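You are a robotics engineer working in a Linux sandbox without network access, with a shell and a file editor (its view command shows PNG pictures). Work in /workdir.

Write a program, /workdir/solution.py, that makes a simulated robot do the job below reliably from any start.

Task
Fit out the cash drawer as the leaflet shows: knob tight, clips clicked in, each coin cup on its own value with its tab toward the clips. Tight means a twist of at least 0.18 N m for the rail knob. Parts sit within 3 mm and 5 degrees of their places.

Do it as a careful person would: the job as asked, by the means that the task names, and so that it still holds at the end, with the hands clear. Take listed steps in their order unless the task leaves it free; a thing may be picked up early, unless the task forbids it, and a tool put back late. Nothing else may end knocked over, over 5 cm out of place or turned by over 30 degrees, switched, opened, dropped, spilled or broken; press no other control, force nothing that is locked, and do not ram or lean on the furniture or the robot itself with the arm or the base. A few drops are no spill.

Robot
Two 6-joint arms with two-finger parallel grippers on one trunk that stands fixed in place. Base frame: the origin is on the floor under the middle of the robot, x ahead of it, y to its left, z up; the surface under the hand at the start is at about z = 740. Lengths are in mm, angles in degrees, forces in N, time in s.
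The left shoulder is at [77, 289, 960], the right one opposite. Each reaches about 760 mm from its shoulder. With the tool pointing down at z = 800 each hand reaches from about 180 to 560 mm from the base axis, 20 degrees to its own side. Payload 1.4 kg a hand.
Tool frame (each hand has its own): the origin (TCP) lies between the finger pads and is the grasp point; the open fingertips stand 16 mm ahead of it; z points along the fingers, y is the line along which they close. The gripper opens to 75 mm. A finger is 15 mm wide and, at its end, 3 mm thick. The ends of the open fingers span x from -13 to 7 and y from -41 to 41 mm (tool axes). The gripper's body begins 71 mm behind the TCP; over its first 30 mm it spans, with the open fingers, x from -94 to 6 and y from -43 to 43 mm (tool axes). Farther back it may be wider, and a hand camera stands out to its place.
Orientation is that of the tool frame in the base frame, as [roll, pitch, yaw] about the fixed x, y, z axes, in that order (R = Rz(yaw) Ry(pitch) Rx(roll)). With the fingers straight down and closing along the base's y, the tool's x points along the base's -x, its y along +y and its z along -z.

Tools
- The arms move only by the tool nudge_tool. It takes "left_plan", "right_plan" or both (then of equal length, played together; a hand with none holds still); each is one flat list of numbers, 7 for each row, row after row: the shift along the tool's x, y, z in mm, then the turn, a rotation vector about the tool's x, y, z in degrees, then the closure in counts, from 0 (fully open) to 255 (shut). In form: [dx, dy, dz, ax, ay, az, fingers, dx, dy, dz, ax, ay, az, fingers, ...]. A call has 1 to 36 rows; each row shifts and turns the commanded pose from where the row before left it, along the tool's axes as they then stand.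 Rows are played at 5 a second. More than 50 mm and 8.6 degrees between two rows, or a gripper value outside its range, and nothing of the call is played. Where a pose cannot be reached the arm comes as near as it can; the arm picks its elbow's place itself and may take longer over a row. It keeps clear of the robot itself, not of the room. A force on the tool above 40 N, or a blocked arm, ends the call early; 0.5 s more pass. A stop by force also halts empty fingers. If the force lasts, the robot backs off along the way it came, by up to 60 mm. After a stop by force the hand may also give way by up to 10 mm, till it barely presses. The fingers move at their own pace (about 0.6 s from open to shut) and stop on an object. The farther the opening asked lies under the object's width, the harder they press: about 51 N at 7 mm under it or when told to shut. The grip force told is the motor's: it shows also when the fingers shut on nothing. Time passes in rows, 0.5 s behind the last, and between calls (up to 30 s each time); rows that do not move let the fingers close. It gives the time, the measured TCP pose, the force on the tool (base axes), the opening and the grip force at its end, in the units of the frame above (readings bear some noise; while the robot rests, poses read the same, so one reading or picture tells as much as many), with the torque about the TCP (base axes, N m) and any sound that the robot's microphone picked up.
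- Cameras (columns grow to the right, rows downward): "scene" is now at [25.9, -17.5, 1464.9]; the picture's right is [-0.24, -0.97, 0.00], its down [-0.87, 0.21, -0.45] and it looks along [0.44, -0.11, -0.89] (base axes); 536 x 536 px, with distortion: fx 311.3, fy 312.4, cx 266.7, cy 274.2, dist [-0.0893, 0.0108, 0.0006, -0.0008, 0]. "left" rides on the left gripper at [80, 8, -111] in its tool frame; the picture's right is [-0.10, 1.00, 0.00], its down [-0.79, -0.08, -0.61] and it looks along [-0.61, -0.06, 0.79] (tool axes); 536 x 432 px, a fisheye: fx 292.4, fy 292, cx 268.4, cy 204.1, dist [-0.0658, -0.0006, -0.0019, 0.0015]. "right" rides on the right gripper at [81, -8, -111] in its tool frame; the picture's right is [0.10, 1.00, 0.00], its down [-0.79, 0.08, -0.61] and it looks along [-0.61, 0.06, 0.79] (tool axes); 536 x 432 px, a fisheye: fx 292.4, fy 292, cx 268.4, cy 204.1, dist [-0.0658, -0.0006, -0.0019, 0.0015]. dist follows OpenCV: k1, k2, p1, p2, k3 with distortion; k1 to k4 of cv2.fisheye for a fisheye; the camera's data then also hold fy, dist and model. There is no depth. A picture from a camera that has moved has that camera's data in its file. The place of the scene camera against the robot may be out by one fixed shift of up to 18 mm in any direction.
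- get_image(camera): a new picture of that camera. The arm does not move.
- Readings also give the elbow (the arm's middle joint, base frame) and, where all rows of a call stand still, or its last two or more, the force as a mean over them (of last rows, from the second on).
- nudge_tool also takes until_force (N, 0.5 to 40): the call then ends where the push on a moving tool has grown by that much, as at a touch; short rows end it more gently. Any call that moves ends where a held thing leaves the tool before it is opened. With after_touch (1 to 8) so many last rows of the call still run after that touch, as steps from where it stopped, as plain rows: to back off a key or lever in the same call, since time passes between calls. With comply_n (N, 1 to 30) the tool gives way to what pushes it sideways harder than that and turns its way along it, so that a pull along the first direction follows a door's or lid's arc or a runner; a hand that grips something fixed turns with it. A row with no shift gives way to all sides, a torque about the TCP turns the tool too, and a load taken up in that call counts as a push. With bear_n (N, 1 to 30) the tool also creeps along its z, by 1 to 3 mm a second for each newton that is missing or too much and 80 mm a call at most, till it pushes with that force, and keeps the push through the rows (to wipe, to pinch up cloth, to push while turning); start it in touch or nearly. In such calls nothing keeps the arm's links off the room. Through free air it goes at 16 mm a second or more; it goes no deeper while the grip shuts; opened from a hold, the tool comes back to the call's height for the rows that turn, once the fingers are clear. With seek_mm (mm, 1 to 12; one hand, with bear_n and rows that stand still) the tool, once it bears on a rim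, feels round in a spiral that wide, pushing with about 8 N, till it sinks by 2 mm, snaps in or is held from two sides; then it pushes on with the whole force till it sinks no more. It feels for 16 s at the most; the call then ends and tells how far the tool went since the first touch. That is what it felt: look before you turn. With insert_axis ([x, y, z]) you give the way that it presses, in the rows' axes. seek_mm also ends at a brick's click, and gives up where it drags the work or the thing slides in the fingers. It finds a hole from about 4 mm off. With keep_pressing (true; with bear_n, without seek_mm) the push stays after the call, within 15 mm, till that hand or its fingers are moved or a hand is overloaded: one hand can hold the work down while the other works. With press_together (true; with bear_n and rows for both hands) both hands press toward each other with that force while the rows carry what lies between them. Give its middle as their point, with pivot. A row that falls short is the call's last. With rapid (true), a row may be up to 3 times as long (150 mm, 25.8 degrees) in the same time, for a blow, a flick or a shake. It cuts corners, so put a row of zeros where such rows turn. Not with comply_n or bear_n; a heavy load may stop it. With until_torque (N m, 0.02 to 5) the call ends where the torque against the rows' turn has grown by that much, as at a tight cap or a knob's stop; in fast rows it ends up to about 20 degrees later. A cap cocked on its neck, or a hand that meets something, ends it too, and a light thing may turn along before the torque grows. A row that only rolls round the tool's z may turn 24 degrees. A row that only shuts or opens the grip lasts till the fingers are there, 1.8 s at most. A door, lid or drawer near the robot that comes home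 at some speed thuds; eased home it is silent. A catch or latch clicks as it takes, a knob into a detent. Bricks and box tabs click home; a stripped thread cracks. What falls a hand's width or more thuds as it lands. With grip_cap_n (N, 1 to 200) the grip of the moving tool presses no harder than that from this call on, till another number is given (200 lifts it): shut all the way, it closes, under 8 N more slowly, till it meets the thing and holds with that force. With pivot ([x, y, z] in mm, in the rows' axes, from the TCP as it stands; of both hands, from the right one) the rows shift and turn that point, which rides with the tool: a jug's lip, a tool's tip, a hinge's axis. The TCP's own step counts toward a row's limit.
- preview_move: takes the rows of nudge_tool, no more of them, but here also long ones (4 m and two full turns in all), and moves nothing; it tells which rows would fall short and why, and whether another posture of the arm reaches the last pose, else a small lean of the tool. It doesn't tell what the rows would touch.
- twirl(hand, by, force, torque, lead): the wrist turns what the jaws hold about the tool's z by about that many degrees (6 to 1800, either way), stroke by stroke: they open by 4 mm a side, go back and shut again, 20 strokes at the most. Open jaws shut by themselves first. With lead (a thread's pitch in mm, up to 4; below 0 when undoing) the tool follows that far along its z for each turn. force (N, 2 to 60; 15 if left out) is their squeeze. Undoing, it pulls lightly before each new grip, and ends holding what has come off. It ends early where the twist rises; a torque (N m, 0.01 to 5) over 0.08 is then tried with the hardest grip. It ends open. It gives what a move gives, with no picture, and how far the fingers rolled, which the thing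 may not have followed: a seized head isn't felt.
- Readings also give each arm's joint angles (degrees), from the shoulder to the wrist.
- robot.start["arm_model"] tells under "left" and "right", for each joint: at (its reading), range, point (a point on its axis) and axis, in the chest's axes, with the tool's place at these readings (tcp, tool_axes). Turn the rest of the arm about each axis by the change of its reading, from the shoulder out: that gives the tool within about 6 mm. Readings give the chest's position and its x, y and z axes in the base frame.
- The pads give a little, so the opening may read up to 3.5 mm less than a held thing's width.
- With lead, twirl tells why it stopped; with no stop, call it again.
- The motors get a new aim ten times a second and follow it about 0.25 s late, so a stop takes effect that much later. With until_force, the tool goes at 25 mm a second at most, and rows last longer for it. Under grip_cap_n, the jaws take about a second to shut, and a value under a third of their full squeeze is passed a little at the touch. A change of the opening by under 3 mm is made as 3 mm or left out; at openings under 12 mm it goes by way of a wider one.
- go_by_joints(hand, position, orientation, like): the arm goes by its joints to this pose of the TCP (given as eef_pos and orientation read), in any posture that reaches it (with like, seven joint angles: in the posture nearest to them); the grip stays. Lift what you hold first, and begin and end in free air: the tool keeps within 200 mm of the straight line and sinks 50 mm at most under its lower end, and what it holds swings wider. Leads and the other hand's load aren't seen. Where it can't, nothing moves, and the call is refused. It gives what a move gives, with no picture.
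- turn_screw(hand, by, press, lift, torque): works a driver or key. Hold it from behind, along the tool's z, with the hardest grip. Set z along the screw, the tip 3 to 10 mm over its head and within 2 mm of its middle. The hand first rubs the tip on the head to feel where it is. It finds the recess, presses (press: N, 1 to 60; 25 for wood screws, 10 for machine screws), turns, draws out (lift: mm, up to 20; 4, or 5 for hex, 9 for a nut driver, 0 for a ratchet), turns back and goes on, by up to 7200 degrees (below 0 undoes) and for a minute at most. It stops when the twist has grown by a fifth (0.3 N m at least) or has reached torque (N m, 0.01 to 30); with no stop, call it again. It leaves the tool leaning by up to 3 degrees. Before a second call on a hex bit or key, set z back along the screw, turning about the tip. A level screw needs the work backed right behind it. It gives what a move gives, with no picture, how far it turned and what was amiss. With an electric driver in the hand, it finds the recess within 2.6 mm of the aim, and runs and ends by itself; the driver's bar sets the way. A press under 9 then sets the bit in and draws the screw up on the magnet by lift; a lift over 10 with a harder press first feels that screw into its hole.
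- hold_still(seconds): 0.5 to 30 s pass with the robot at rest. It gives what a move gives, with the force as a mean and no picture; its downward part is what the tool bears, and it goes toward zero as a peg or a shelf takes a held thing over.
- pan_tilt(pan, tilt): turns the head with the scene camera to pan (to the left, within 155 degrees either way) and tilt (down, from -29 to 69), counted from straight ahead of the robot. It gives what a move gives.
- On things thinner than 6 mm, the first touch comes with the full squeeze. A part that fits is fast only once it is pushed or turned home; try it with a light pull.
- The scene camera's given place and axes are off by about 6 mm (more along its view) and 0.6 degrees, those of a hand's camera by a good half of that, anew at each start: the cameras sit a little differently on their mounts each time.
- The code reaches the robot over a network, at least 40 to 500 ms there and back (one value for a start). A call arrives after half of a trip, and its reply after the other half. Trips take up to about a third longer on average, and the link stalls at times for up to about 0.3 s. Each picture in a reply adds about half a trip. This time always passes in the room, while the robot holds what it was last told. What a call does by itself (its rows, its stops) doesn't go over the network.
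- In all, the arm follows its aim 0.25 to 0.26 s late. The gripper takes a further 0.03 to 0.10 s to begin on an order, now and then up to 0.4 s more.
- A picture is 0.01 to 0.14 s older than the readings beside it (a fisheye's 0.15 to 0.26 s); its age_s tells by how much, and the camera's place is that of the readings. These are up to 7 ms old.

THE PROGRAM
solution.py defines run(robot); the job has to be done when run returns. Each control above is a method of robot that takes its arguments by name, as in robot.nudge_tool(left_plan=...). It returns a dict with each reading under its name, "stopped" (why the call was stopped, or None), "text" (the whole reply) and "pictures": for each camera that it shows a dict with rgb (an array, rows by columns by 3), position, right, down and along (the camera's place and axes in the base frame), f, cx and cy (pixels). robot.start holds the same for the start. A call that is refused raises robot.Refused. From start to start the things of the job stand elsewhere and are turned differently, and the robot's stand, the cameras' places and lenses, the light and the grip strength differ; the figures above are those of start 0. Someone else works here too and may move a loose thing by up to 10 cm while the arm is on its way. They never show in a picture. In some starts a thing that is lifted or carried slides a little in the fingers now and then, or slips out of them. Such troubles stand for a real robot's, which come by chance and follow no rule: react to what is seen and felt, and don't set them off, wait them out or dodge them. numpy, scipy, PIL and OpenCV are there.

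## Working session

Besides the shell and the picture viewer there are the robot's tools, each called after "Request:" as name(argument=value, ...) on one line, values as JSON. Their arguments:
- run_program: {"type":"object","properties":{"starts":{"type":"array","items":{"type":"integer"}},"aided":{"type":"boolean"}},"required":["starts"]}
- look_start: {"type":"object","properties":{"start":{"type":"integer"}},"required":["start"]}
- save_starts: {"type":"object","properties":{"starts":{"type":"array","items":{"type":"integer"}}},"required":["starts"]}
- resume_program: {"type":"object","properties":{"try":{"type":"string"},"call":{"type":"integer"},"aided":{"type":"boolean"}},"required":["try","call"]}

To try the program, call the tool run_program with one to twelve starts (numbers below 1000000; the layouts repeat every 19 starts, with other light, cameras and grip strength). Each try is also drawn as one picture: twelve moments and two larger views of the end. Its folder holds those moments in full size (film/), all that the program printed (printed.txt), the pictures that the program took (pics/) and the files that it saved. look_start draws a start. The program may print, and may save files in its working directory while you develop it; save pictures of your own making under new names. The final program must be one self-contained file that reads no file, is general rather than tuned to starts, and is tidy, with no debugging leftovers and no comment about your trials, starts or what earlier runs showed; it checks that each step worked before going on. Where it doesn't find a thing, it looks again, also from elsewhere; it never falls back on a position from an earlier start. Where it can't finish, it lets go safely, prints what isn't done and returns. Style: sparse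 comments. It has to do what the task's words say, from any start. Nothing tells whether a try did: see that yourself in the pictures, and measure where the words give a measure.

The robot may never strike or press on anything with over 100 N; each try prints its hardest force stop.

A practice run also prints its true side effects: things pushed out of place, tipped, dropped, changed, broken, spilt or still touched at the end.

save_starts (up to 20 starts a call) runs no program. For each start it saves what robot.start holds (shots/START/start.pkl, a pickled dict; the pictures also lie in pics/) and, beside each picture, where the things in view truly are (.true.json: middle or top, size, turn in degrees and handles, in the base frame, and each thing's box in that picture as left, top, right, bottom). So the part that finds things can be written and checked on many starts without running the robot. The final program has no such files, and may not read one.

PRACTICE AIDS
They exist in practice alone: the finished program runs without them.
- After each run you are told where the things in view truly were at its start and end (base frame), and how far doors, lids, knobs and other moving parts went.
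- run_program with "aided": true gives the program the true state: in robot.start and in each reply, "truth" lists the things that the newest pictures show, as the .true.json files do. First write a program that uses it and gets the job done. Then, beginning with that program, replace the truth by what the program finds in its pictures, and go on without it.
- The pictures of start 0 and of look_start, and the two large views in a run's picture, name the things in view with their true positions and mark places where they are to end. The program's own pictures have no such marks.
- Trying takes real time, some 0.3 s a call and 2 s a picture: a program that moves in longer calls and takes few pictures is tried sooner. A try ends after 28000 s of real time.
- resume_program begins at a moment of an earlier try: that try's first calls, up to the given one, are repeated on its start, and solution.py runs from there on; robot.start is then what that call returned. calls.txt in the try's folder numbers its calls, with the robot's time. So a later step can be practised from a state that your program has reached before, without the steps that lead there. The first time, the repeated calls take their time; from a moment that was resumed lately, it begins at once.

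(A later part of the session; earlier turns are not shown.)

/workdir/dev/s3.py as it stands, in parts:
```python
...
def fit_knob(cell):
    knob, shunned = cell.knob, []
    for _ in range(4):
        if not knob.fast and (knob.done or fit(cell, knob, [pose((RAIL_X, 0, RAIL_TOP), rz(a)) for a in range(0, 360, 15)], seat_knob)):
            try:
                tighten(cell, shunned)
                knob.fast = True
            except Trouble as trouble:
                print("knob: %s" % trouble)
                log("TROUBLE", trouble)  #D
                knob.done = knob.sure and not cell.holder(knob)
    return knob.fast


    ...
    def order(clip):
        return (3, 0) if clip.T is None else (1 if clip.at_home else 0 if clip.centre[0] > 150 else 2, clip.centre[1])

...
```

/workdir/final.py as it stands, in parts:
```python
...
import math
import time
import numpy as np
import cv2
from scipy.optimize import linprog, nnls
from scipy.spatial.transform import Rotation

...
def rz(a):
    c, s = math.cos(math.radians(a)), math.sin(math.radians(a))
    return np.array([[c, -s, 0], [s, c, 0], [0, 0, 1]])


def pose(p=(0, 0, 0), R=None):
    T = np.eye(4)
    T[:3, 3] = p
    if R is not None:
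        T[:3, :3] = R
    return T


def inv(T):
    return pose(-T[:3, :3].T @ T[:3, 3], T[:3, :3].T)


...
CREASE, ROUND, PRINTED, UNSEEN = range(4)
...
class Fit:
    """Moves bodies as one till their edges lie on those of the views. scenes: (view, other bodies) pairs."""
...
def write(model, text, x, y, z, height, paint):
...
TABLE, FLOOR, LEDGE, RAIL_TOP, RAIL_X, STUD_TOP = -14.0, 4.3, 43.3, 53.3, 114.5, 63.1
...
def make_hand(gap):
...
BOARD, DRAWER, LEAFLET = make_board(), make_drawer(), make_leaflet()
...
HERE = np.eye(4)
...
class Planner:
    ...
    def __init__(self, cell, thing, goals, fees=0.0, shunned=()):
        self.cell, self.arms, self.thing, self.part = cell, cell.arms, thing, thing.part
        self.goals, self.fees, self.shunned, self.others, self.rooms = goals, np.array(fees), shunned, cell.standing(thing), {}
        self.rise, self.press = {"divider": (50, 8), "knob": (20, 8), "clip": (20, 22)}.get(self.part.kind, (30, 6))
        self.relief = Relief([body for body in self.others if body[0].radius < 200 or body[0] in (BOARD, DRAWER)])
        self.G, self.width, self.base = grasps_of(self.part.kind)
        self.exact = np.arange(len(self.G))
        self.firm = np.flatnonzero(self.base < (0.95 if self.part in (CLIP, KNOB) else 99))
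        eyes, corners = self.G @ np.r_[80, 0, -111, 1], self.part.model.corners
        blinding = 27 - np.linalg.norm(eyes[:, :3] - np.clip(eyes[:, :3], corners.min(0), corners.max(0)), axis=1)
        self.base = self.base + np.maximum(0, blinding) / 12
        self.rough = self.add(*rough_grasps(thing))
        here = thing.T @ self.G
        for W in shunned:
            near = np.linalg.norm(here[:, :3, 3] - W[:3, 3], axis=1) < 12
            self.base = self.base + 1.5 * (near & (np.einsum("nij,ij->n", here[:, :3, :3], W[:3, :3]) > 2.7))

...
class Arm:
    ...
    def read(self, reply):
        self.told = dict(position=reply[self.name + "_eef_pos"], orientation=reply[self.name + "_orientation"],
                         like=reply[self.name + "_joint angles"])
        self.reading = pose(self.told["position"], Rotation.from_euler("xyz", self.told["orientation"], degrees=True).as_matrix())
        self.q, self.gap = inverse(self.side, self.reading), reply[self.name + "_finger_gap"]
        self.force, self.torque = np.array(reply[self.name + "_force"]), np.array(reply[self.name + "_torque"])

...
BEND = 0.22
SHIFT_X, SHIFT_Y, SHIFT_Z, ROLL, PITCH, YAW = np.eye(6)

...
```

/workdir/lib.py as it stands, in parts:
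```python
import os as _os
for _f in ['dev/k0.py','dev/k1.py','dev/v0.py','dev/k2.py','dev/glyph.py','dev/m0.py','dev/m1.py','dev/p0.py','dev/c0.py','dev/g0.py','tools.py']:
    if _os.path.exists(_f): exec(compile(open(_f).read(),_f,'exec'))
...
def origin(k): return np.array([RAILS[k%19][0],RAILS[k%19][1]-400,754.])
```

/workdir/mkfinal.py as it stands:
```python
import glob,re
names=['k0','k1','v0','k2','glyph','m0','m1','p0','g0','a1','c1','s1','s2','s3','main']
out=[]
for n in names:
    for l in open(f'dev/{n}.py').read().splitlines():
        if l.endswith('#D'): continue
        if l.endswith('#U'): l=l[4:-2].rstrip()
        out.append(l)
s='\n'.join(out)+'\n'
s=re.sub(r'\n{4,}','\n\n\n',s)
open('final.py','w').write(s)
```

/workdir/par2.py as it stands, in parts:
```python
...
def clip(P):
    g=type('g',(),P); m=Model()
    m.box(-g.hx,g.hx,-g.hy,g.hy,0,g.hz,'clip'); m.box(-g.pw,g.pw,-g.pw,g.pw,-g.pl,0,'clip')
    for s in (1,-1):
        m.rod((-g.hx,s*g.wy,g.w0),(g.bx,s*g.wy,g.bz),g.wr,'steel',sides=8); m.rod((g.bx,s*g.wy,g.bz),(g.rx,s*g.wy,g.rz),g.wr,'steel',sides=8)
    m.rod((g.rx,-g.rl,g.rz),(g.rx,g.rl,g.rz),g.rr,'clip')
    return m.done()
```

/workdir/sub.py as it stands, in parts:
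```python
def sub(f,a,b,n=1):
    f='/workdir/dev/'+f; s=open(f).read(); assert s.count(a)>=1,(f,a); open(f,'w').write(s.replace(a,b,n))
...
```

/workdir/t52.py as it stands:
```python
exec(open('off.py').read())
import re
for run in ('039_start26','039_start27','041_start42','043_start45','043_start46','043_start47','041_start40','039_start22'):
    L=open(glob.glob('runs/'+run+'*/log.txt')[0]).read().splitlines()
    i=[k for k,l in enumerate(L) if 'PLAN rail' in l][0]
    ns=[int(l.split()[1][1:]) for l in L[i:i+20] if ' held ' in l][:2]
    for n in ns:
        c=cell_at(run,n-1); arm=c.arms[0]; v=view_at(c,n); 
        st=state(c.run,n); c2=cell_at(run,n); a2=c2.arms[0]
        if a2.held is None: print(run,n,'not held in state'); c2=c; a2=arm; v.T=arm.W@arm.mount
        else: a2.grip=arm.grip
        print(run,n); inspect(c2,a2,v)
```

```bash
cd /workdir; sed -n 30,405p final.py
```

```text
def rz(a):
    c, s = math.cos(math.radians(a)), math.sin(math.radians(a))
    return np.array([[c, -s, 0], [s, c, 0], [0, 0, 1]])


def pose(p=(0, 0, 0), R=None):
    T = np.eye(4)
    T[:3, 3] = p
    if R is not None:
        T[:3, :3] = R
    return T


def inv(T):
    return pose(-T[:3, :3].T @ T[:3, 3], T[:3, :3].T)


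def apply(T, P):
    return np.asarray(P, float) @ T[:3, :3].T + T[:3, 3]


def shifted(T, d):
    T = T.copy()
    T[..., :3, 3] += d
    return T


def unit(v):
    return np.asarray(v, float) / np.linalg.norm(v)


def wrap(a):
    return (a + 180.0) % 360.0 - 180.0


def heading(v):
    return math.degrees(math.atan2(v[1], v[0]))


def gap_between(A, B):
    c = (np.trace(A[:3, :3].T @ B[:3, :3]) - 1) / 2
    return float(np.linalg.norm(A[:3, 3] - B[:3, 3])), math.degrees(math.acos(max(-1, min(1, c))))


def blend(A, B, t):
    return pose(A[:3, 3] + t * (B[:3, 3] - A[:3, 3]), A[:3, :3] @ rot(t * rotvec(A[:3, :3].T @ B[:3, :3])))


def hand_down(yaw=0.0, pitch=0.0, roll=0.0):
    """Fingers down; the camera looks toward yaw, and pitch swings the fingertips that way."""
    return rz(yaw) @ ry(-pitch) @ rx(roll) @ DOWN


UPPER, FORE, FORE_RISE, WRIST = 264.0, 245.0, 60.0, 74.0
TCP_FROM_WRIST = np.array([44.0, 0.0, 166.3])
LOW = np.array([-140.0, -88, 2, -88, -88, -118])
HIGH = np.array([140.0, 118, 175, 85, 88, 118])


def forward(side, q):
    """q: base yaw, shoulder, elbow, wrist pitch, wrist yaw, roll, alike for both arms."""
    R0 = rz(q[0])
    p = np.array([60.0, 300.0 * side, 960.0]) + R0 @ (20 * X + ry(q[1]) @ (UPPER * Z))
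    p = p + R0 @ ry(q[1] + q[2] - 90) @ np.array([FORE, 0, FORE_RISE])
    R = R0 @ ry(q[1] + q[2] + q[3] - 180)
    p = p - R @ (WRIST * Z)
    R = R @ rx(q[4]) @ rz(q[5]) @ DOWN
    return pose(p + R @ TCP_FROM_WRIST, R)


def inverse(side, T):
    """Joint angles for one tool pose or an array of them; the elbow is straight where the arm is too short."""
    R = T[..., :3, :3]
    w = T[..., :3, 3] - R @ TCP_FROM_WRIST - (60.0, 300.0 * side, 960.0)
    yaw = np.arctan2(w[..., 1], w[..., 0])
    c, s = np.cos(yaw)[..., None], np.sin(yaw)[..., None]
    ahead, across = c * R[..., 0, :] + s * R[..., 1, :], c * R[..., 1, :] - s * R[..., 0, :]
    lean = np.arctan2(-ahead[..., 2], -R[..., 2, 2])
    sway, roll = np.arcsin(np.clip(across[..., 2], -1, 1)), np.arctan2(-across[..., 0], across[..., 1])
    r, h = np.hypot(w[..., 0], w[..., 1]) - 20 + WRIST * np.sin(lean), w[..., 2] + WRIST * np.cos(lean)
    fore = math.hypot(FORE, FORE_RISE)
    c = (r * r + h * h - UPPER ** 2 - fore ** 2) / (2 * UPPER * fore)
    bend = np.arccos(np.clip(c, -1, 1))
    shoulder = np.arctan2(r, h) - np.arctan2(fore * np.sin(bend), UPPER + fore * np.cos(bend))
    elbow = bend + math.atan2(FORE_RISE, FORE)
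    return wrap(np.degrees(np.stack([yaw, shoulder, elbow, lean + np.pi - shoulder - elbow, sway, roll], -1)))


def slack(q):
    """Degrees left to the nearest joint limit or to the stretched elbow; below 0 is out of reach."""
    return np.minimum(np.minimum(q - LOW, HIGH - q).min(-1), (q[..., 2] - 23) / 2)


class View:
    """A picture with its lens and the pose of its camera (x right, y down, z ahead)."""

    def __init__(self, data):
        self.rgb = np.ascontiguousarray(data["rgb"], dtype=np.uint8)
        self.height, self.width = self.rgb.shape[:2]
        self.f = np.array([data["f"], data.get("fy", data["f"])], float)
        self.centre = np.array([data["cx"], data["cy"]], float)
        self.dist = list(data.get("dist", [])) + [0.0] * 5
        self.fisheye = data.get("model") == "fisheye"
        u, _, vt = np.linalg.svd(np.array([data["right"], data["down"], data["along"]], float).T)
        self.T = pose(data["position"], u @ vt)
        self.smooth = self.rgb.astype(np.float32)
        self.gradients = {}

    def slopes(self, blur):
        if blur not in self.gradients:
            soft = cv2.GaussianBlur(self.smooth, (0, 0), blur)
            self.gradients[blur] = [cv2.Sobel(soft, -1, dx, 1 - dx, scale=1 / 8) for dx in (1, 0)]
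        return self.gradients[blur]

    def pixels(self, C):
        """Pixels of points given in the camera's frame."""
        k = self.dist
        if self.fisheye:
            r = np.hypot(C[..., 0], C[..., 1]) + 1e-9
            a = np.arctan2(r, C[..., 2])
            s = np.minimum(a, 1.4) ** 2
            m = C[..., :2] * (a * (1 + s * (k[0] + s * (k[1] + s * (k[2] + s * k[3])))) / r)[..., None]
        else:
            z = np.maximum(C[..., 2], 1.0)
            x, y = C[..., 0] / z, C[..., 1] / z
            s = np.minimum(x * x + y * y, 2.5)
            g = 1 + s * (k[0] + s * (k[1] + s * k[4]))
            m = np.stack([x * g + 2 * k[2] * x * y + k[3] * (s + 2 * x * x),
                          y * g + k[2] * (s + 2 * y * y) + 2 * k[3] * x * y], -1)
        return m * self.f + self.centre

    def project(self, P):
        return self.pixels(apply(inv(self.T), P))

    def rays(self, uv):
        """Directions in the base frame of the rays through these pixels."""
        m = (np.asarray(uv, float) - self.centre) / self.f
        guess = m.copy()
        for _ in range(12):
            if self.fisheye:
                a = np.linalg.norm(guess, axis=-1, keepdims=True) + 1e-9
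                C = np.concatenate([guess / a * np.sin(a), np.cos(a)], -1)
            else:
                C = np.concatenate([guess, np.ones_like(guess[..., :1])], -1)
            guess = guess + m - (self.pixels(C) - self.centre) / self.f
        return (C / np.linalg.norm(C, axis=-1, keepdims=True)) @ self.T[:3, :3].T

    def at_height(self, uv, z):
        d = self.rays(uv)
        return self.T[:3, 3] + d * ((z - self.T[2, 3]) / np.minimum(d[..., 2:], -1e-3))

    def inside(self, uv, margin=3):
        ok = (uv[..., 0] > margin) & (uv[..., 0] < self.width - 1 - margin)
        ok &= (uv[..., 1] > margin) & (uv[..., 1] < self.height - 1 - margin)
        if self.fisheye:
            ok &= np.linalg.norm(uv - self.centre, axis=-1) < 268 - margin
        return ok


PAINTS = {
    "room": (110, 100, 90), "table": (205, 175, 120), "mat": (122, 142, 163), "wood": (165, 130, 78),
    "drawer": (62, 62, 66), "hole": (22, 24, 28), "front": (195, 195, 190), "print": (205, 205, 200),
    "divider": (160, 163, 170), "steel": (135, 135, 135), "clip": (62, 112, 195), "knob": (190, 38, 42),
    "hand": (62, 62, 62), "paper": (215, 210, 205),
    "white": (215, 215, 215), "grey": (125, 127, 132), "red": (175, 32, 40), "blue": (40, 75, 160),
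    "orange": (205, 105, 35), "green": (30, 115, 50), "yellow": (205, 180, 35), "purple": (100, 55, 165),
}
PAINT = {name: i for i, name in enumerate(PAINTS)}
COLOURS = np.array(list(PAINTS.values()), float)
CREASE, ROUND, PRINTED, UNSEEN = range(4)


class Model:
    """Convex solids and printed outlines, with the edges that a picture of them shows."""

    def __init__(self):
        self.solids, self.lines = [], []

    def loft(self, lower, upper, paint, edges=True):
        a, b = np.array(lower, float), np.array(upper, float)
        a2, b2 = np.roll(a, -1, 0), np.roll(b, -1, 0)
        middle = (a.mean(0) + b.mean(0)) / 2
        normals = np.vstack([np.cross(b2 - a, b - a2), np.cross(a, a2).sum(0), np.cross(b, b2).sum(0)])
        points = np.vstack([(a + a2 + b + b2) / 4, a.mean(0), b.mean(0)])
        normals /= np.linalg.norm(normals, axis=1, keepdims=True)
        normals *= np.sign(((points - middle) * normals).sum(1))[:, None]
        self.solids.append((np.c_[normals, (normals * points).sum(1)], np.vstack([a, b]), PAINT[paint]))
        if edges:
            for i in range(len(a)):
                for p, q, other in ((a[i], a2[i], -2), (b[i], b2[i], -1), (a[i], b[i], (i - 1) % len(a))):
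                    kind = ROUND if normals[i] @ normals[other] > 0.7 else CREASE
                    self.lines.append([*p, *q, *normals[i], *normals[other], kind, 0])
        return self

    def prism(self, corners, z0, z1, paint, edges=True):
        return self.loft([(x, y, z0) for x, y in corners], [(x, y, z1) for x, y in corners], paint, edges)

    def box(self, x0, x1, y0, y1, z0, z1, paint, edges=True):
        return self.prism([(x0, y0), (x1, y0), (x1, y1), (x0, y1)], z0, z1, paint, edges)

    def rod(self, a, b, radius, paint, sides=12):
        axis = unit(np.subtract(b, a))
        u = unit(np.cross(axis, X if abs(axis[0]) < 0.8 else Y))
        t = np.arange(sides)[:, None] * 2 * np.pi / sides
        ring = (np.cos(t) * u + np.sin(t) * np.cross(axis, u)) * (1 + 3.3 / sides ** 2)
        return self.loft(a + radius * ring, b + radius * ring, paint)

    def outline(self, points, normal, paint):
        """A patch of paint on a face; its corners run anticlockwise, seen from outside."""
        points = np.array(points, float)
        for p, q in zip(points, np.roll(points, -1, 0)):
            self.lines.append([*p, *q, *normal, *np.cross(normal, unit(q - p)), PRINTED, PAINT[paint]])
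        return self

    def done(self, step=3.0):
        self.planes = [s[0].astype(np.float32) for s in self.solids]
        self.paints = np.array([s[2] for s in self.solids])
        self.lo = np.array([s[1].min(0) for s in self.solids])
        self.hi = np.array([s[1].max(0) for s in self.solids])
        self.corners = np.vstack([s[1] for s in self.solids])
        self.middle = (self.lo.min(0) + self.hi.max(0)) / 2
        self.radius = np.linalg.norm(self.corners - self.middle, axis=1).max()
        self.lines = L = np.array(self.lines, float).reshape(-1, 14)
        counts = np.maximum(1, np.ceil(np.linalg.norm(L[:, 3:6] - L[:, :3], axis=1) / 12)).astype(int)
        self.piece = np.repeat(np.arange(len(L)), counts)
        self.span = 1.0 / counts[self.piece]
        self.begin = (np.arange(len(self.piece)) - np.repeat(np.cumsum(counts) - counts, counts)) * self.span
        counts = np.ceil(np.linalg.norm(L[:, 3:6] - L[:, :3], axis=1) / step).astype(int) * (L[:, 12] != PRINTED)
        along = self.along(np.repeat(np.arange(len(L)), counts), np.concatenate([np.arange(n) / max(n, 1) for n in counts]))
        points = np.vstack([self.corners, along])
        self.points = points[np.unique(np.round(points / (0.5 * step)), axis=0, return_index=True)[1]]
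        self.faces, self.firsts = np.vstack(self.planes), np.cumsum([0] + [len(p) for p in self.planes[:-1]])
        self.bounds = self.lo.min(0), self.hi.max(0)
        return self

    def distance(self, P, upto):
        """About the least distance of the points from the solids, at most upto."""
        P = P[((P > self.bounds[0] - upto) & (P < self.bounds[1] + upto)).all(1)].astype(np.float32)
        if not len(P):
            return upto
        return min(upto, float(np.maximum.reduceat(self.faces[:, :3] @ P.T - self.faces[:, 3:], self.firsts).min()))

    def along(self, line, t):
        return self.lines[line, :3] + t[:, None] * (self.lines[line, 3:6] - self.lines[line, :3])

    def cast(self, origin, rays):
        """Distance, paint and normal of the first surface that each ray meets."""
        depth, paint, normal = np.full(len(rays), np.inf), np.zeros(len(rays), int), np.zeros((len(rays), 3))
        to_middle = self.middle - origin
        near = np.flatnonzero(to_middle @ to_middle - np.maximum(rays @ to_middle, 0) ** 2 < self.radius ** 2)
        if not len(near):
            return depth, paint, normal
        d = rays[near].astype(np.float32)
        step = 1 / np.where(np.abs(d) < 1e-7, 1e-7, d)
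        enter, leave = np.float32(0), np.float32(np.inf)
        for k in range(3):
            t0 = np.outer((self.lo[:, k] - origin[k]).astype(np.float32), step[:, k])
            t1 = np.outer((self.hi[:, k] - origin[k]).astype(np.float32), step[:, k])
            enter, leave = np.maximum(enter, np.minimum(t0, t1)), np.minimum(leave, np.maximum(t0, t1))
        met = enter <= leave
        for s in np.flatnonzero(met.any(1)):
            i = np.flatnonzero(met[s])
            planes = self.planes[s]
            rate = d[i] @ planes[:, :3].T
            t = (planes[:, 3] - planes[:, :3] @ origin) / np.where(np.abs(rate) < 1e-7, 1e-7, rate)
            entries = np.where(rate <= -1e-7, t, -np.inf)
            face, first = entries.argmax(1), entries.max(1)
            hit = (first <= np.where(rate > -1e-7, t, np.inf).min(1)) & (first > 0) & (first < depth[near[i]])
            j = near[i[hit]]
            depth[j], paint[j], normal[j] = first[hit], self.paints[s], planes[face[hit], :3]
        return depth, paint, normal


def cast(bodies, origin, rays):
    """bodies: (model, pose) pairs."""
    depth, paint, normal = np.full(len(rays), 1e6), np.zeros(len(rays), int), np.zeros((len(rays), 3))
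    for model, T in bodies:
        d, p, n = model.cast(apply(inv(T), origin), rays @ T[:3, :3])
        nearer = d < depth
        depth[nearer], paint[nearer], normal[nearer] = d[nearer], p[nearer], n[nearer] @ T[:3, :3].T
    return depth, paint, normal


def clearance(bodies, others, upto=8.0):
    """About the least distance between two sets of bodies, at most upto; below 0 they overlap."""
    for model, T in bodies:
        middle = apply(T, model.middle)
        for other, U in others:
            local = (middle - U[:3, 3]) @ U[:3, :3]
            outside = np.maximum(np.maximum(other.lo - local, local - other.hi), 0)
            if (outside ** 2).sum(1).min() < (model.radius + upto) ** 2:
                M = inv(U) @ T
                upto = other.distance(apply(M, model.points), upto)
                upto = model.distance(apply(inv(M), other.points), upto)
                if upto < -1:
                    return upto
    return upto


class Edges:
    """Sample points on the edges of some bodies that a view shows, with the change of colour expected there."""

    def __init__(self, view, bodies, others, spacing=6.0, margin=4.0, most=900):
        eye, parts = view.T[:3, 3], []
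        for index, (model, T) in enumerate(bodies):
            local = apply(inv(T), eye)
            L = model.lines[model.piece]
            sight = model.along(model.piece, model.begin + model.span / 2) - local
            far = np.linalg.norm(sight, axis=1)
            front1, front2 = (sight * L[:, 6:9]).sum(1) < 0, (sight * L[:, 9:12]).sum(1) < 0
            kind = L[:, 12]
            seen = np.where(kind == CREASE, front1 | front2, np.where(kind == ROUND, front1 != front2, front1))
            seen &= (kind != PRINTED) | ((sight * L[:, 6:9]).sum(1) < -0.25 * far)
            length = np.linalg.norm(np.cross(L[:, 3:6] - L[:, :3], sight), axis=1) * model.span / far ** 2 * view.f[0]
            counts = (np.minimum(length, 80) / spacing + (np.arange(len(L)) * 0.618) % 1).astype(int) * seen
            k = np.repeat(np.arange(len(L)), counts)
            t = (np.arange(len(k)) - np.repeat(np.cumsum(counts) - counts, counts) + 0.5) / counts[k]
            line, t = model.piece[k], model.begin[k] + t * model.span[k]
            along = L[k, 3:6] - L[k, :3]
            reach = np.minimum(length[k] / model.span[k] / 3, spacing / 3)
            parts.append(np.c_[apply(T, model.along(line, t)), along @ T[:3, :3].T, L[k, 9:12] @ T[:3, :3].T,
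                               L[k, 12:14], reach, line, t, np.full(len(k), index)])
        S = np.vstack(parts)
        S = S[view.inside(view.project(S[:, :3]), 5) & ((S[:, :3] - eye) @ view.T[:3, 2] > 10)]
        if len(S) > 3 * most:
            S = S[np.linspace(0, len(S) - 1, 3 * most).astype(int)]
        P, n = S[:, :3], len(S)
        far = np.linalg.norm(P - eye, axis=1)
        sight = (P - eye) / far[:, None]
        across = np.cross(sight, S[:, 3:6])
        across /= np.linalg.norm(across, axis=1, keepdims=True) + 1e-9
        printed = S[:, 9] == PRINTED
        across[printed & ((across * S[:, 6:9]).sum(1) < 0)] *= -1

        def probe(among, offsets):
            rays = np.vstack([sight + across * np.reshape(o, (-1, 1)) for o in offsets])
            found = cast(among, eye, rays / np.linalg.norm(rays, axis=1, keepdims=True))
            return [f.reshape(len(offsets), n, *f.shape[1:]) for f in found]

        depth, paint, normal = probe(list(bodies) + list(others), (-0.12 / far, 0.12 / far))
        keep = (depth.min(0) > far - 1.5) & (depth.min(0) < far + 1.5)
        if others and margin:
            beside, its_paint, _ = probe(others, (-margin / view.f[0], margin / view.f[0]))
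            keep &= (beside > far - np.where(its_paint == PAINT["hand"], 3, 15)).all(0)
        paint[1, printed] = S[printed, 10]
        alike, level = paint[0] == paint[1], (normal[0] * normal[1]).sum(1) > 0.75
        keep &= ~(alike & level & (np.abs(depth[0] - depth[1]) < 4))
        colour = COLOURS[paint] * (0.72 + 0.28 * normal[..., 2:])
        change = colour[1] - colour[0]
        size = np.linalg.norm(change, axis=1)
        vague = np.isin(paint, (PAINT["room"], PAINT["steel"])).any(0)
        signed = ~vague & np.where(alike, np.abs(normal[0, :, 2] - normal[1, :, 2]) > 0.6, size > 55)
        weight = np.where(alike, np.where(level, 0.3, 0.6), np.where(signed, 1.0, 0.6))
        keep = np.flatnonzero(keep)
        if len(keep) > most:
            keep = keep[np.linspace(0, len(keep) - 1, most).astype(int)]
        self.view, self.P, self.count = view, P[keep], len(keep)
        self.uv = view.project(self.P)
        tangent = view.project(self.P + 0.01 * S[keep, 3:6]) - self.uv
        self.tangent = tangent / (np.linalg.norm(tangent, axis=1, keepdims=True) + 1e-12)
        self.normal = self.tangent[:, ::-1] * (1, -1)
        self.normal *= np.sign(((view.project(self.P + across[keep]) - self.uv) * self.normal).sum(1))[:, None]
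        self.change = (change / (size[:, None] + 1e-9))[keep]
        self.signed, self.weight, self.reach = signed[keep], weight[keep], S[keep, 11]
        self.paint, self.line, self.t, self.body = paint[:, keep], S[keep, 12].astype(int), S[keep, 13], S[keep, 14]
        self.half = np.where(alike, 2.5, 5.0)[keep]

    def strength(self, slope, pick=slice(None)):
        """slope: change of colour across each edge, samples by trials by 3. Gives a response from 0 to 1."""
        toward = np.einsum("nsc,nc->ns", slope, self.change[pick].astype(np.float32))
        size = np.sqrt(np.einsum("nsc,nsc->ns", slope, slope))
        return np.where(self.signed[pick, None], np.maximum(toward * 1.3 - 0.3 * size, 0), size * 0.8)

    def find(self, reach):
        """Offsets and strengths of up to three edges in the picture on each sample's normal."""
```

```bash
cd /workdir; sed -n 525,735p final.py | cut -c1-200; awk 'length>135 {print FNR": "length}' final.py; grep -n "\.line\b\|\.used\b\|\.t\b\|liked" final.py dev/dbg.py show.py lib.py | cut -c1-170
```

```text
    def tempered(self, count):
        """The result and its information if the samples are worth only so many independent ones."""
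        share, one = min(1.0, count / max(self.seen, 1)), np.eye(len(self.z))
        information = one + share * (self.information - one)
        return np.linalg.solve(information, share * self.information @ self.z), information


class Posture:
    """Kalman filter for where a hand truly is in the station's frame, given its joint readings.

    State: joint offsets (6), sag of the pitch joints (3), shift and turn of the arm's foot (6),
    of the tool (6), and a rest that holds only near the present pose (6)."""

    SPREAD = np.repeat((0.9, 3.0, 0.3, 11.0, 0.8, 1.2, 0.3, 0.7, 0.15), 3)

    def __init__(self, side, station):
        self.side, self.frame, self.foot = side, inv(station), np.array([60.0, 300.0 * side, 960.0])
        self.state, self.cov, self.last = np.zeros(27), np.diag(self.SPREAD ** 2), None
        self.state[6:9], self.state[13] = (0.3, 0.5, 1.0), -1.0
        self.settle()

    def settle(self):
        self.base, self.tool = self.frame @ twist(self.state[9:15], self.foot), twist(self.state[15:21], np.zeros(3))
        self.from_base, self.from_tool = inv(self.base), inv(self.tool)
        self.rest_turn = rot(self.state[24:27])

    def bend(self, q, T):
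        a, b, c = np.radians((q[..., 0], q[..., 1], q[..., 1] + q[..., 2] - 90))
        weight = T[..., :2, 3] - 110 * T[..., :2, 2] - self.foot[:2]
        lever = weight[..., 0] * np.cos(a) + weight[..., 1] * np.sin(a) - 20
        forearm = lever - UPPER * np.sin(b)
        hand = forearm - FORE * np.cos(c) - FORE_RISE * np.sin(c)
        bend = self.state[:6] + 0 * q
        bend[..., 1:4] += self.state[6:9] * np.stack([lever, forearm, hand], -1) / 300
        return bend

    def true(self, q):
        T = self.base @ forward(self.side, q + self.bend(q, forward(self.side, q))) @ self.tool
        return pose(T[:3, 3] + self.state[21:24], self.rest_turn @ T[:3, :3])

    def joints(self, W):
        """Joint readings at which the hand is truly at W, one pose or an array of them."""
        W = shifted(W, -self.state[21:24])
        W[..., :3, :3] = self.rest_turn.T @ W[..., :3, :3]
        T = self.from_base @ W @ self.from_tool
        q = inverse(self.side, T)
        return q - self.bend(q, T)

    def foresee(self, q):
        """The hand's pose at q, its change with the state, and the root of its covariance."""
        if self.last is not None:
            keep = math.exp(-np.abs(q - self.last).sum() / 60)
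            self.state[21:] *= keep
            self.cov[21:] *= keep
            self.cov[:, 21:] *= keep
            self.cov[21:, 21:] += np.diag(self.SPREAD[21:] ** 2 * (1.05 - keep ** 2))
        self.last, state, H = q, self.state, []
        for step in np.vstack([np.eye(27) * 0.01, np.zeros(27)]):
            self.state = state + step
            self.settle()
            H.append(self.true(q))
        W = H.pop()
        self.H = np.array([np.r_[T[:3, 3] - W[:3, 3], rotvec(T[:3, :3] @ W[:3, :3].T)] for T in H]).T / 0.01
        self.root = np.linalg.cholesky(self.H @ self.cov @ self.H.T)
        return W

    def learn(self, z, information):
        """z: the hand's error in units of the root; information: its inverse covariance, the prior's included."""
        gain = self.cov @ self.H.T @ np.linalg.inv(self.root).T
        self.state = self.state + gain @ z
        self.cov = self.cov - gain @ (np.eye(6) - np.linalg.inv(information)) @ gain.T
        self.settle()

    def doubt(self, shift, turn):
        """Allows for a station that may have slid."""
        self.cov[9:15, 9:15] += np.diag((shift, shift, 0.2, 0.02, 0.02, turn)) ** 2


# Outlines of the printed values, in hundredths of a figure's height; a second loop is a counter.
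GLYPHS = {
    "0": [[30, 100, 16, 94, 7, 80, 4, 62, 4, 37, 8, 19, 15, 7, 28, 0, 44, 0, 56, 5, 66, 20, 70, 37, 70, 63, 66, 82, 57, 95, 45, 100],
          [41, 85, 47, 80, 51, 66, 51, 34, 48, 21, 41, 15, 32, 15, 26, 22, 22, 35, 22, 65, 26, 79, 32, 85]],
    "1": [[33, 99, 10, 83, 10, 72, 33, 82, 33, 16, 9, 16, 9, 1, 73, 1, 73, 16, 52, 16, 52, 99]],
    "2": [[21, 97, 10, 88, 6, 73, 23, 72, 30, 82, 39, 84, 48, 79, 49, 69, 45, 61, 12, 30, 4, 15, 4, 1, 71, 1, 71, 17, 28, 17,
           34, 26, 62, 52, 69, 65, 69, 80, 60, 95, 48, 100, 31, 100]],
    "5": [[68, 99, 11, 99, 7, 45, 22, 45, 30, 50, 41, 51, 50, 45, 54, 35, 52, 22, 43, 15, 32, 15, 22, 25, 4, 25, 8, 13, 19, 3,
           30, 0, 43, 0, 58, 5, 69, 18, 73, 33, 69, 50, 59, 61, 48, 65, 37, 65, 25, 60, 27, 84, 68, 84]],
    "c": [[32, 77, 18, 71, 9, 59, 5, 46, 5, 29, 11, 13, 20, 4, 32, 0, 47, 0, 62, 6, 70, 15, 72, 26, 55, 27, 47, 15, 37, 14,
           29, 20, 25, 36, 27, 53, 33, 62, 44, 63, 54, 52, 72, 53, 66, 69, 55, 76, 46, 77]],
    ".": [[9, 1, 29, 1, 29, 21, 9, 21]],
}
LABELS = (("5", "10", "20", "50"), ("1c", "2c", "5c", "10c"), ("20c", "50c", "1.00", "2.00"))


def write(model, text, x, y, z, height, paint):
    widths = [39.15 if c == "." else 78.3 for c in text]
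    left = -sum(widths) / 2
    for c, width in zip(text, widths):
        for loop in GLYPHS[c]:
            uv = (np.reshape(loop, (-1, 2)) + (left, -50)) * height / 100
            model.outline([(x + v, y - u, z) for u, v in uv], Z, paint)
        left += width


# The station's frame lies on the mat under the drawer, with x toward the clips and y to the left.
TABLE, FLOOR, LEDGE, RAIL_TOP, RAIL_X, STUD_TOP = -14.0, 4.3, 43.3, 53.3, 114.5, 63.1
MAT = (-162.5, 162.5, -427.5, 427.5)
COLUMNS = (112.5, 37.5, -37.5, -112.5)
HOLDER_SOCKETS = (212, 256, 300, 344)
CUP_ROWS = ((-52.3, ("white", "grey", "red", "blue")), (-103.4, ("orange", "green", "yellow", "purple")))


def circle(x, y, z, r):
    return [(x + r * math.cos(a), y + r * math.sin(a), z) for a in np.arange(12) * math.pi / 6]


def square(x, y, z, r):
    return [(x - r, y - r, z), (x + r, y - r, z), (x + r, y + r, z), (x - r, y + r, z)]


def make_board():
    m = Model().box(-230, 480, -720, 720, -40, TABLE, "table", False)
    m.box(*MAT, -1, 0, "mat").box(*MAT, TABLE, -1, "wood", False)
    for s in (1, -1):
        m.box(-10.7, 10.7, s * 154.6, s * 162.6, 0, 7.3, "wood")
        for x, out in ((-136.3, -1), (132.7, 1)):
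            m.box(x, x + 8 * out, s * 132.8, s * 162.6, 0, 7.3, "wood")
            m.box(x, x - 21.8 * out, s * 154.6, s * 162.6, 0, 7.3, "wood")
        m.box(s * 70, s * 80, 382, 418, 0, 8, "wood")
        for y in (215, 255, 295):
            for x in (-129.7, -39.5):
                m.box(x - 5.7, x + 5.7, y + s * 2.5, y + s * 8.8, 0, 10.5, "wood")
    m.box(-144.3, -136.3, -10.7, 10.7, 0, 7.3, "wood").box(123.5, 147.5, 196, 360, 0, 47, "wood")
    for y in HOLDER_SOCKETS:
        m.outline(square(135.5, y, 47, 5.9), Z, "hole")
    return m.done()


def make_drawer():
    m = Model().box(-128, 131.9, -153.8, 153.8, 0, FLOOR, "drawer").box(-135.5, -128, -153.4, 153.4, 0, 45.1, "front")
    m.box(-27.7, -25.1, -150.1, 150.1, FLOOR, 37.3, "drawer").box(104.2, 131.9, -150.1, 150.1, FLOOR, LEDGE, "drawer")
    m.box(-78.9, -76.9, -150.1, 150.1, FLOOR, 11.1, "drawer")
    for s in (1, -1):
        m.box(-128, 131.9, s * 150.1, s * 153.8, FLOOR, LEDGE, "drawer")
        for y0, y1 in ((2.7, 72.3), (77.7, 150.1)):
            m.box(-25.1, -19, s * y0, s * y1, FLOOR, 37.3, "drawer").box(98.2, 104.2, s * y0, s * y1, FLOOR, LEDGE, "drawer")
        m.rod((RAIL_X, s * 141, LEDGE), (RAIL_X, s * 141, 51.8), 2.3, "steel")
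    for y in (-75, 0, 75):
        m.box(-128, -27.7, y - 1, y + 1, FLOOR, 11.1, "drawer")
    m.rod((RAIL_X, 0, LEDGE), (RAIL_X, 0, STUD_TOP), 3, "steel")
    for row, x in zip(LABELS, (0.3, -52.2, -103.3)):
        for text, y in zip(row, COLUMNS):
            write(m, text, x, y, FLOOR, {3: 15.4, 4: 13.1}.get(len(text), 18.45), "print")
    return m.done()


def make_rail():
    m = Model().box(-149.6, 149.6, -13.9, 13.9, 0, 10, "steel")
    for x in COLUMNS:
        m.outline(square(x, 0, 10, 5.2), Z, "hole").outline(square(x, 0, 0, 5.2)[::-1], -Z, "hole")
    for x in (-140.9, 0, 140.9):
        m.outline(circle(x, 0, 10, 3.4), Z, "hole").outline(circle(x, 0, 0, 3.4)[::-1], -Z, "hole")
    return m.done()


def make_knob():
    m = Model().rod((0, 0, 0), (0, 0, 12.3), 7.8, "knob", 16).rod((0, 0, 12.3), (0, 0, 25.8), 13, "knob", 20)
    return m.outline(circle(0, 0, 25.8, 3), Z, "hole").outline(circle(0, 0, 0, 3)[::-1], -Z, "hole").done()


def make_clip():
    m = Model().box(-10.6, 10.6, -8.45, 8.45, 0.6, 17.4, "clip").box(-4.85, 4.85, -4.85, 4.85, -8, 0.6, "clip")
    for y in (6, -6):
        m.rod((-10.6, y, 10.3), (-26.1, y, 10.3), 0.95, "steel", 8).rod((-26.1, y, 10.3), (-78.3, y, -40), 0.95, "steel", 8)
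    return m.rod((-78.3, -10.4, -40), (-78.3, 10.4, -40), 4.95, "clip").done()


def make_cup(paint):
    def ring(inset, r, z):
        return [(sx * (23.05 - inset - r) + r * math.cos(a), sy * (35.2 - inset - r) + r * math.sin(a), z)
                for k, (sx, sy) in enumerate(((1, 1), (-1, 1), (-1, -1), (1, -1)))
                for a in np.radians(90 * k + np.array([0, 45, 90]))]

    m = Model().loft(ring(3.5, 1.4, 0), ring(3.3, 1.4, 4), paint)
    lower, upper = (ring(1, 3, 0), ring(3.5, 1.4, 0)), (ring(0, 3, 29.5), ring(2.5, 1.4, 29.5))
    for k in range(12):
        m.loft(*([outer[k - 1], outer[k], inner[k], inner[k - 1]] for outer, inner in (lower, upper)), paint)
    return m.box(19.6, 23.15, -15.8, 15.8, 29.5, 51.5, paint).done()


def make_leaflet():
    foot = np.array([(0, -210, 0), (0, 210, 0), (3, 210, 0), (3, -210, 0)], float)
    return Model().loft(foot, foot + (142, 0, 266), "paper").done(10)


FINGER = ((16, -6.5, 5.05, 3.9), (-14, -28.5, 7.55, 7.4), (-52.5, -47.5, 10.75, 19.9), (-62, -58, 11.55, 22))


@functools.cache
def make_hand(gap):
    m = Model()
    for s in (1, -1):
        cuts = [[(x, s * (gap / 2 + y), z) for x, y in ((x0, 0.9), (x1, 0.9), (x1, t), (x0, t))] for z, x0, x1, t in FINGER]
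        for lower, upper in zip(cuts, cuts[1:]):
            m.loft(lower, upper, "hand")
    m.box(-94, 14, -gap / 2 - 26, gap / 2 + 26, -80, -57, "hand", False).box(-94, 8, -54, 54, -105, -70, "hand", False)
    return m.box(-80, -8, -36, 36, -230, -100, "hand", False).done()


def make_finger(side):
    m = Model()
1081: 161
1181: 136
1439: 141
1725: 139
2587: 136
final.py:395:        self.paint, self.line, self.t, self.body = paint[:, keep], S[keep, 12].astype(int), S[keep, 13], S[keep, 14]
final.py:503:        support, self.seen, self.used = 0.0, 0, []
final.py:522:            support, self.seen, self.used, self.liked = w.sum() / weight.sum(), len(w), edges, like.max(1)
```

```bash
cd /workdir; grep -n "e\.paint\|self\.paint\b\|\.body\b" final.py | cut -c1-120 | head -20; grep -n "STUD_TOP\|\.bounds\|\.span\b" final.py | cut -c1-100; for n in 1081 1181 1439 1725 2587; do sed -n ${n}p final.py; done; sed -n 405,445p final.py; grep -n "\.used\|\.liked" lib.py show.py dev/dbg.py | head
```

```text
395:        self.paint, self.line, self.t, self.body = paint[:, keep], S[keep, 12].astype(int), S[keep, 13], S[keep, 14]
766:        self.kind, self.model, self.paint, self.rests, self.turns = kind, model, paint, rests, turns
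1803:        return self.fixed + [self.trunk] + [t.body for t in self.lying(but)]
1811:        bodies = self.fixed + [(DECK, self.trunk[1])] + [t.body for t in self.lying(but) if t.sure]
1823:        return Relief([(BOARD, HERE), (DRAWER, HERE)] + [t.body for t in self.lying(but) if t.done])
1863:        fit = Fit([(view, [t.body for t in self.lying() if t.sure])], self.fixed[:2], np.zeros(3), spread((4, 4, 1)
1983:        others = self.fixed + [(DECK, self.trunk[1])] + [t.body for t in self.lying(thing)]
256:        self.span = 1.0 / counts[self.piece]
257:        self.begin = (np.arange(len(self.piece)) - np.repeat(np.cumsum(counts) - counts, counts)
263:        self.bounds = self.lo.min(0), self.hi.max(0)
268:        P = P[((P > self.bounds[0] - upto) & (P < self.bounds[1] + upto)).all(1)].astype(np.floa
338:            sight = model.along(model.piece, model.begin + model.span / 2) - local
344:            length = np.linalg.norm(np.cross(L[:, 3:6] - L[:, :3], sight), axis=1) * model.span 
348:            line, t = model.piece[k], model.begin[k] + t * model.span[k]
350:            reach = np.minimum(length[k] / model.span[k] / 3, spacing / 3)
630:TABLE, FLOOR, LEDGE, RAIL_TOP, RAIL_X, STUD_TOP = -14.0, 4.3, 43.3, 53.3, 114.5, 63.1
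674:    m.rod((RAIL_X, 0, LEDGE), (RAIL_X, 0, STUD_TOP), 3, "steel")
    patch = cv2.warpAffine(cv2.GaussianBlur(like, (0, 0), 0.4 / scale), np.array([[scale, 0, -origin[0]], [0, scale, -origin[1]]]), (2 * (half + slip) + 1,) * 2)
            yield from (((x, 0, 5), rx(a) @ Y, 28.2 + abs(a) / 12, (3, 1), 0.3 + abs(a) / 10 + abs(x) / 20) for x in range(-45, 46, 15))
            foot = np.array([(x, y, low[2]) for x in np.arange(low[0] - 10, high[0] + 14, 5) for y in np.arange(low[1] - 10, high[1] + 14, 5)
        fit = Fit([(view, [(BOARD, inv(self.W))])], [(make_hand(round(self.gap, 1)), HERE)], self.mount[:3, 3], self.mount_root, spacing=3)
        if not knob.fast and (knob.done or fit(cell, knob, [pose((RAIL_X, 0, RAIL_TOP), rz(a)) for a in range(0, 360, 15)], seat_knob)):
        """Offsets and strengths of up to three edges in the picture on each sample's normal."""
        s = np.arange(-reach - 2.5, reach + 2.6, 0.5)
        line = self.uv[:, None] + self.normal[:, None] * s[None, :, None]
        profile = 0
        for k in (-1, -0.33, 0.33, 1):
            at = (line + (self.tangent * self.reach[:, None] * k)[:, None]).astype(np.float32)
            profile = profile + cv2.remap(self.view.smooth, at, None, cv2.INTER_LINEAR, borderMode=cv2.BORDER_REPLICATE)
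        x = np.arange(-4, 5) * 0.5
        kernel = x * np.exp(-x * x / (2 * 0.7 ** 2))
        r = self.strength(cv2.filter2D(profile, -1, (kernel / (kernel @ x) / 4)[None].astype(np.float32)))[:, 4:-4]
        left, mid, right = r[:, :-2], r[:, 1:-1], r[:, 2:]
        offset = s[5:-5] + 0.25 * (left - right) / np.minimum(left - 2 * mid + right, -1e-6)
        mid = np.where((mid > left) & (mid >= right), np.maximum(mid - 1.0, 0), 0)
        best = np.argsort(-mid, 1)[:, :3]
        mid = np.take_along_axis(mid, best, 1)
        return np.take_along_axis(offset, best, 1), mid ** 2 / (mid ** 2 + self.half[:, None] ** 2)

    def motion(self, pivot):
        """Pixel shift of each sample for a shift (mm) and a turn (degrees) of the bodies about the pivot."""
        J = np.stack([self.view.project(self.P + 0.1 * e) - self.uv for e in np.eye(3)], -1) / 0.1
        return np.concatenate([J, np.cross((self.P - pivot)[:, None], J) * (math.pi / 180)], -1)


def twist(x, pivot):
    R = rot(x[3:])
    return pose(pivot - R @ pivot + x[:3], R)


def spread(shift, turn):
    """Root of the covariance for independent shifts and turns."""
    return np.diag(np.r_[np.broadcast_to(shift, 3), np.broadcast_to(turn, 3)].astype(float))


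class Fit:
    """Moves bodies as one till their edges lie on those of the views. scenes: (view, other bodies) pairs."""

    def __init__(self, scenes, bodies, pivot, root, search=True, starts=3, spacing=6.0, margin=4.0):
        self.scenes, self.bodies, self.pivot, self.root = scenes, bodies, np.array(pivot, float), root
        self.spacing, self.margin = spacing, margin
        zero = np.zeros(root.shape[1])
        trials = self.search(zero, starts) if search else [zero]
```

```bash
cd /workdir; python - <<'E'
from sub import *
sub('v0.py','CREASE, ROUND, PRINTED, UNSEEN = range(4)','CREASE, ROUND, PRINTED = range(3)')
sub('v0.py','''        self.paint, self.line, self.t, self.body = paint[:, keep], S[keep, 12].astype(int), S[keep, 13], S[keep, 14]
''','')
sub('v0.py','''                               L[k, 12:14], reach, line, t, np.full(len(k), index)])
''','''                               L[k, 12:14], reach])
''')
sub('v0.py','for index, (model, T) in enumerate(bodies):','for model, T in bodies:')
sub('v0.py','support, self.seen, self.used = 0.0, 0, []','support, self.seen = 0.0, 0')
sub('v0.py','support, self.seen, self.used, self.liked = w.sum() / weight.sum(), len(w), edges, like.max(1)','support, self.seen = w.sum() / weight.sum(), len(w)')
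sub('s1.py','SHIFT_X, SHIFT_Y, SHIFT_Z, ROLL, PITCH, YAW = np.eye(6)','SHIFT_X, SHIFT_Y, SHIFT_Z, _, PITCH, YAW = np.eye(6)')
sub('p0.py','''    patch = cv2.warpAffine(cv2.GaussianBlur(like, (0, 0), 0.4 / scale), np.array([[scale, 0, -origin[0]], [0, scale, -origin[1]]]), (2 * (half + slip) + 1,) * 2)
''','''    shrink = np.c_[scale * np.eye(2), -origin]
    patch = cv2.warpAffine(cv2.GaussianBlur(like, (0, 0), 0.4 / scale), shrink, (2 * (half + slip) + 1,) * 2)
''')
sub('g0.py','''0.3 + abs(a) / 10 + abs(x) / 20) for x in range(-45, 46, 15))''','''0.3 + abs(a) / 10 + abs(x) / 20)
                        for x in range(-45, 46, 15))''')
sub('g0.py','''for x in np.arange(low[0] - 10, high[0] + 14, 5) for y in np.arange(low[1] - 10, high[1] + 14, 5)
                             if cv2''','''for x in np.arange(low[0] - 10, high[0] + 14, 5)
                             for y in np.arange(low[1] - 10, high[1] + 14, 5) if cv2''')
sub('a1.py','''        fit = Fit([(view, [(BOARD, inv(self.W))])], [(make_hand(round(self.gap, 1)), HERE)], self.mount[:3, 3], self.mount_root, spacing=3)
''','''        hand = [(make_hand(round(self.gap, 1)), HERE)]
        fit = Fit([(view, [(BOARD, inv(self.W))])], hand, self.mount[:3, 3], self.mount_root, spacing=3)
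''')
sub('s3.py','''    knob, shunned = cell.knob, []
''','''    knob, shunned, goals = cell.knob, [], [pose((RAIL_X, 0, RAIL_TOP), rz(a)) for a in range(0, 360, 15)]
''')
sub('s3.py','fit(cell, knob, [pose((RAIL_X, 0, RAIL_TOP), rz(a)) for a in range(0, 360, 15)], seat_knob)','fit(cell, knob, goals, seat_knob)')
sub('g0.py','''        eyes, corners = self.G @ np.r_[80, 0, -111, 1], self.part.model.corners
        blinding = 27 - np.linalg.norm(eyes[:, :3] - np.clip(eyes[:, :3], corners.min(0), corners.max(0)), axis=1)
        self.base = self.base + np.maximum(0, blinding) / 12
''','''        eyes = (self.G @ (80, 0, -111, 1))[:, :3]
        from_camera = np.linalg.norm(eyes - np.clip(eyes, *self.part.model.bounds), axis=1)
        self.base = self.base + np.maximum(0, 27 - from_camera) / 12
''')
s=open('dev/k0.py').read()
open('dev/k0.py','w').write('''"""Fits out the cash drawer: dividers, rail, knob, clips and coin cups, in the leaflet's order.

Parts and hands are located by fitting edge models to the cameras' pictures. Each part is planned from where it lies
to its place, felt into it, and looked at again before the next one. Lengths are in mm, angles in degrees."""
'''+s.replace('import time\nimport numpy as np\nimport cv2\n','import time\n\nimport cv2\nimport numpy as np\n'))
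E
python mkfinal.py; ./mk.sh main.py; python t51.py | tail -3; python t52.py 2>&1 | sed -n 5,8p | cut -c1-170; python -m py_compile final.py; grep -n "log(\|traceback\|pickle\|open(\|resumed\|truth" final.py | grep -v "np.log\|math.log"; tail -18 final.py
```

```text
7 l c3.7 t46 at[-14.   0.   4.] s12 g45 e140/139 -> l c2.8 t46 at[-14.   0.   4.] s12 g45 e47/42 47.599999999999994 False
8 l c2.0 t45 at[-15.   0.   5.] s0 g44 e155/154 -> l c1.9 t45 at[-15.   0.   5.] s0 g44 e47/43 43.3 False
9 l c3.1 t53 at[-15.   0.   5.] s-0 g44 e162/161 -> l c1.7 t53 at[-15.  -0.   5.] s0 g44 e50/47 43.3 False
039_start27 122
held <0.72 sup0.57 n289 col0.93 bl0.22 sh1.00 [114.96   4.81  79.35] r[ -0.22   2.5  -89.59]> change [-1.08 -0.19  0.54] [-0.54  0.6  -0.08]
039_start27 124
held <0.74 sup0.59 n289 col0.95 bl0.22 sh1.00 [115.01   4.63  71.41] r[ -0.24   2.64 -89.67]> change [-1.03 -0.22  0.59] [-0.58  0.57 -0.09]
875:# Hue, its tolerance and the least chroma, in the plane of log(red / green) and log(blue / green).
    for arm in cell.arms * 2:
        if arm.posture and not arm.parked:
            attempt(arm.park)


def run(robot):
    cell = Cell(robot)
    try:
        cell.begin()
        for step in (fit_dividers, fit_rail, fit_knob, fit_clips, fit_cups):
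            if not any(attempt(step, cell) for _ in range(3)):
                break
    except Trouble as trouble:
        print("Stopped:", trouble)
    finally:
        leave(cell)
    undone = [t.name for t in cell.things if not (t.done and (t.fast or t.part not in (KNOB, CLIP)))]
    print("Not done: " + ", ".join(undone) if undone else "The drawer is fitted out.")
```

```bash
cd /workdir; cp final.py solution.py; cp final.py final_045.py; cp -r dev dev_045; rm -f resume.txt
```

```text
(no output)
```

Request:
run_program(starts=[57,58,59,60,61,62,63,64,65,66,67,68])

```text
start 57: the simulator could not run this start; take another

start 58: the simulator could not run this start; take another

start 59: the simulator could not run this start; take another

start 60: the simulator could not run this start; take another

start 61: the simulator could not run this start; take another

start 62: the simulator could not run this start; take another

start 63: the simulator could not run this start; take another

start 64: the simulator could not run this start; take another

start 65: the simulator could not run this start; take another

start 66: the simulator could not run this start; take another

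start 67: the simulator could not run this start; take another

start 68: the simulator could not run this start; take another
```

```bash
cd /workdir; ls runs | tail -5; df -h /workdir /tmp | cat; free -m; du -sh runs; ps aux --sort=-rss | head -5 | cut -c1-150; python -c "import solution; print(solution.run)"
```

```text
043_start50
043_start54
043_start55
043_start56
044_start43
Filesystem      Size  Used Avail Use% Mounted on
/dev/vda        252G  6.3G   75G   8% /
/dev/vda        252G  6.3G   75G   8% /
               total        used        free      shared  buff/cache   available
Mem:            3984         429        3398          13         453        3555
Swap:              0           0           0
4.8G	runs
USER       PID %CPU %MEM    VSZ   RSS TTY      STAT START   TIME COMMAND
root         1  0.4  0.3  67384 15332 ?        S<Ll Dec30   5:51 /process_api --firecracker-init --addr 0.0.0.0:2024 --max-ws-buffer-size 32768 --bloc
agent      450  0.0  0.1   6012  5040 ?        Ss   Dec30   0:01 bash /dev/fd/3
agent    17752  0.0  0.1   7112  4212 ?        R    20:05   0:00 ps aux --sort=-rss
<function run at 0x7f9361439d00>
```

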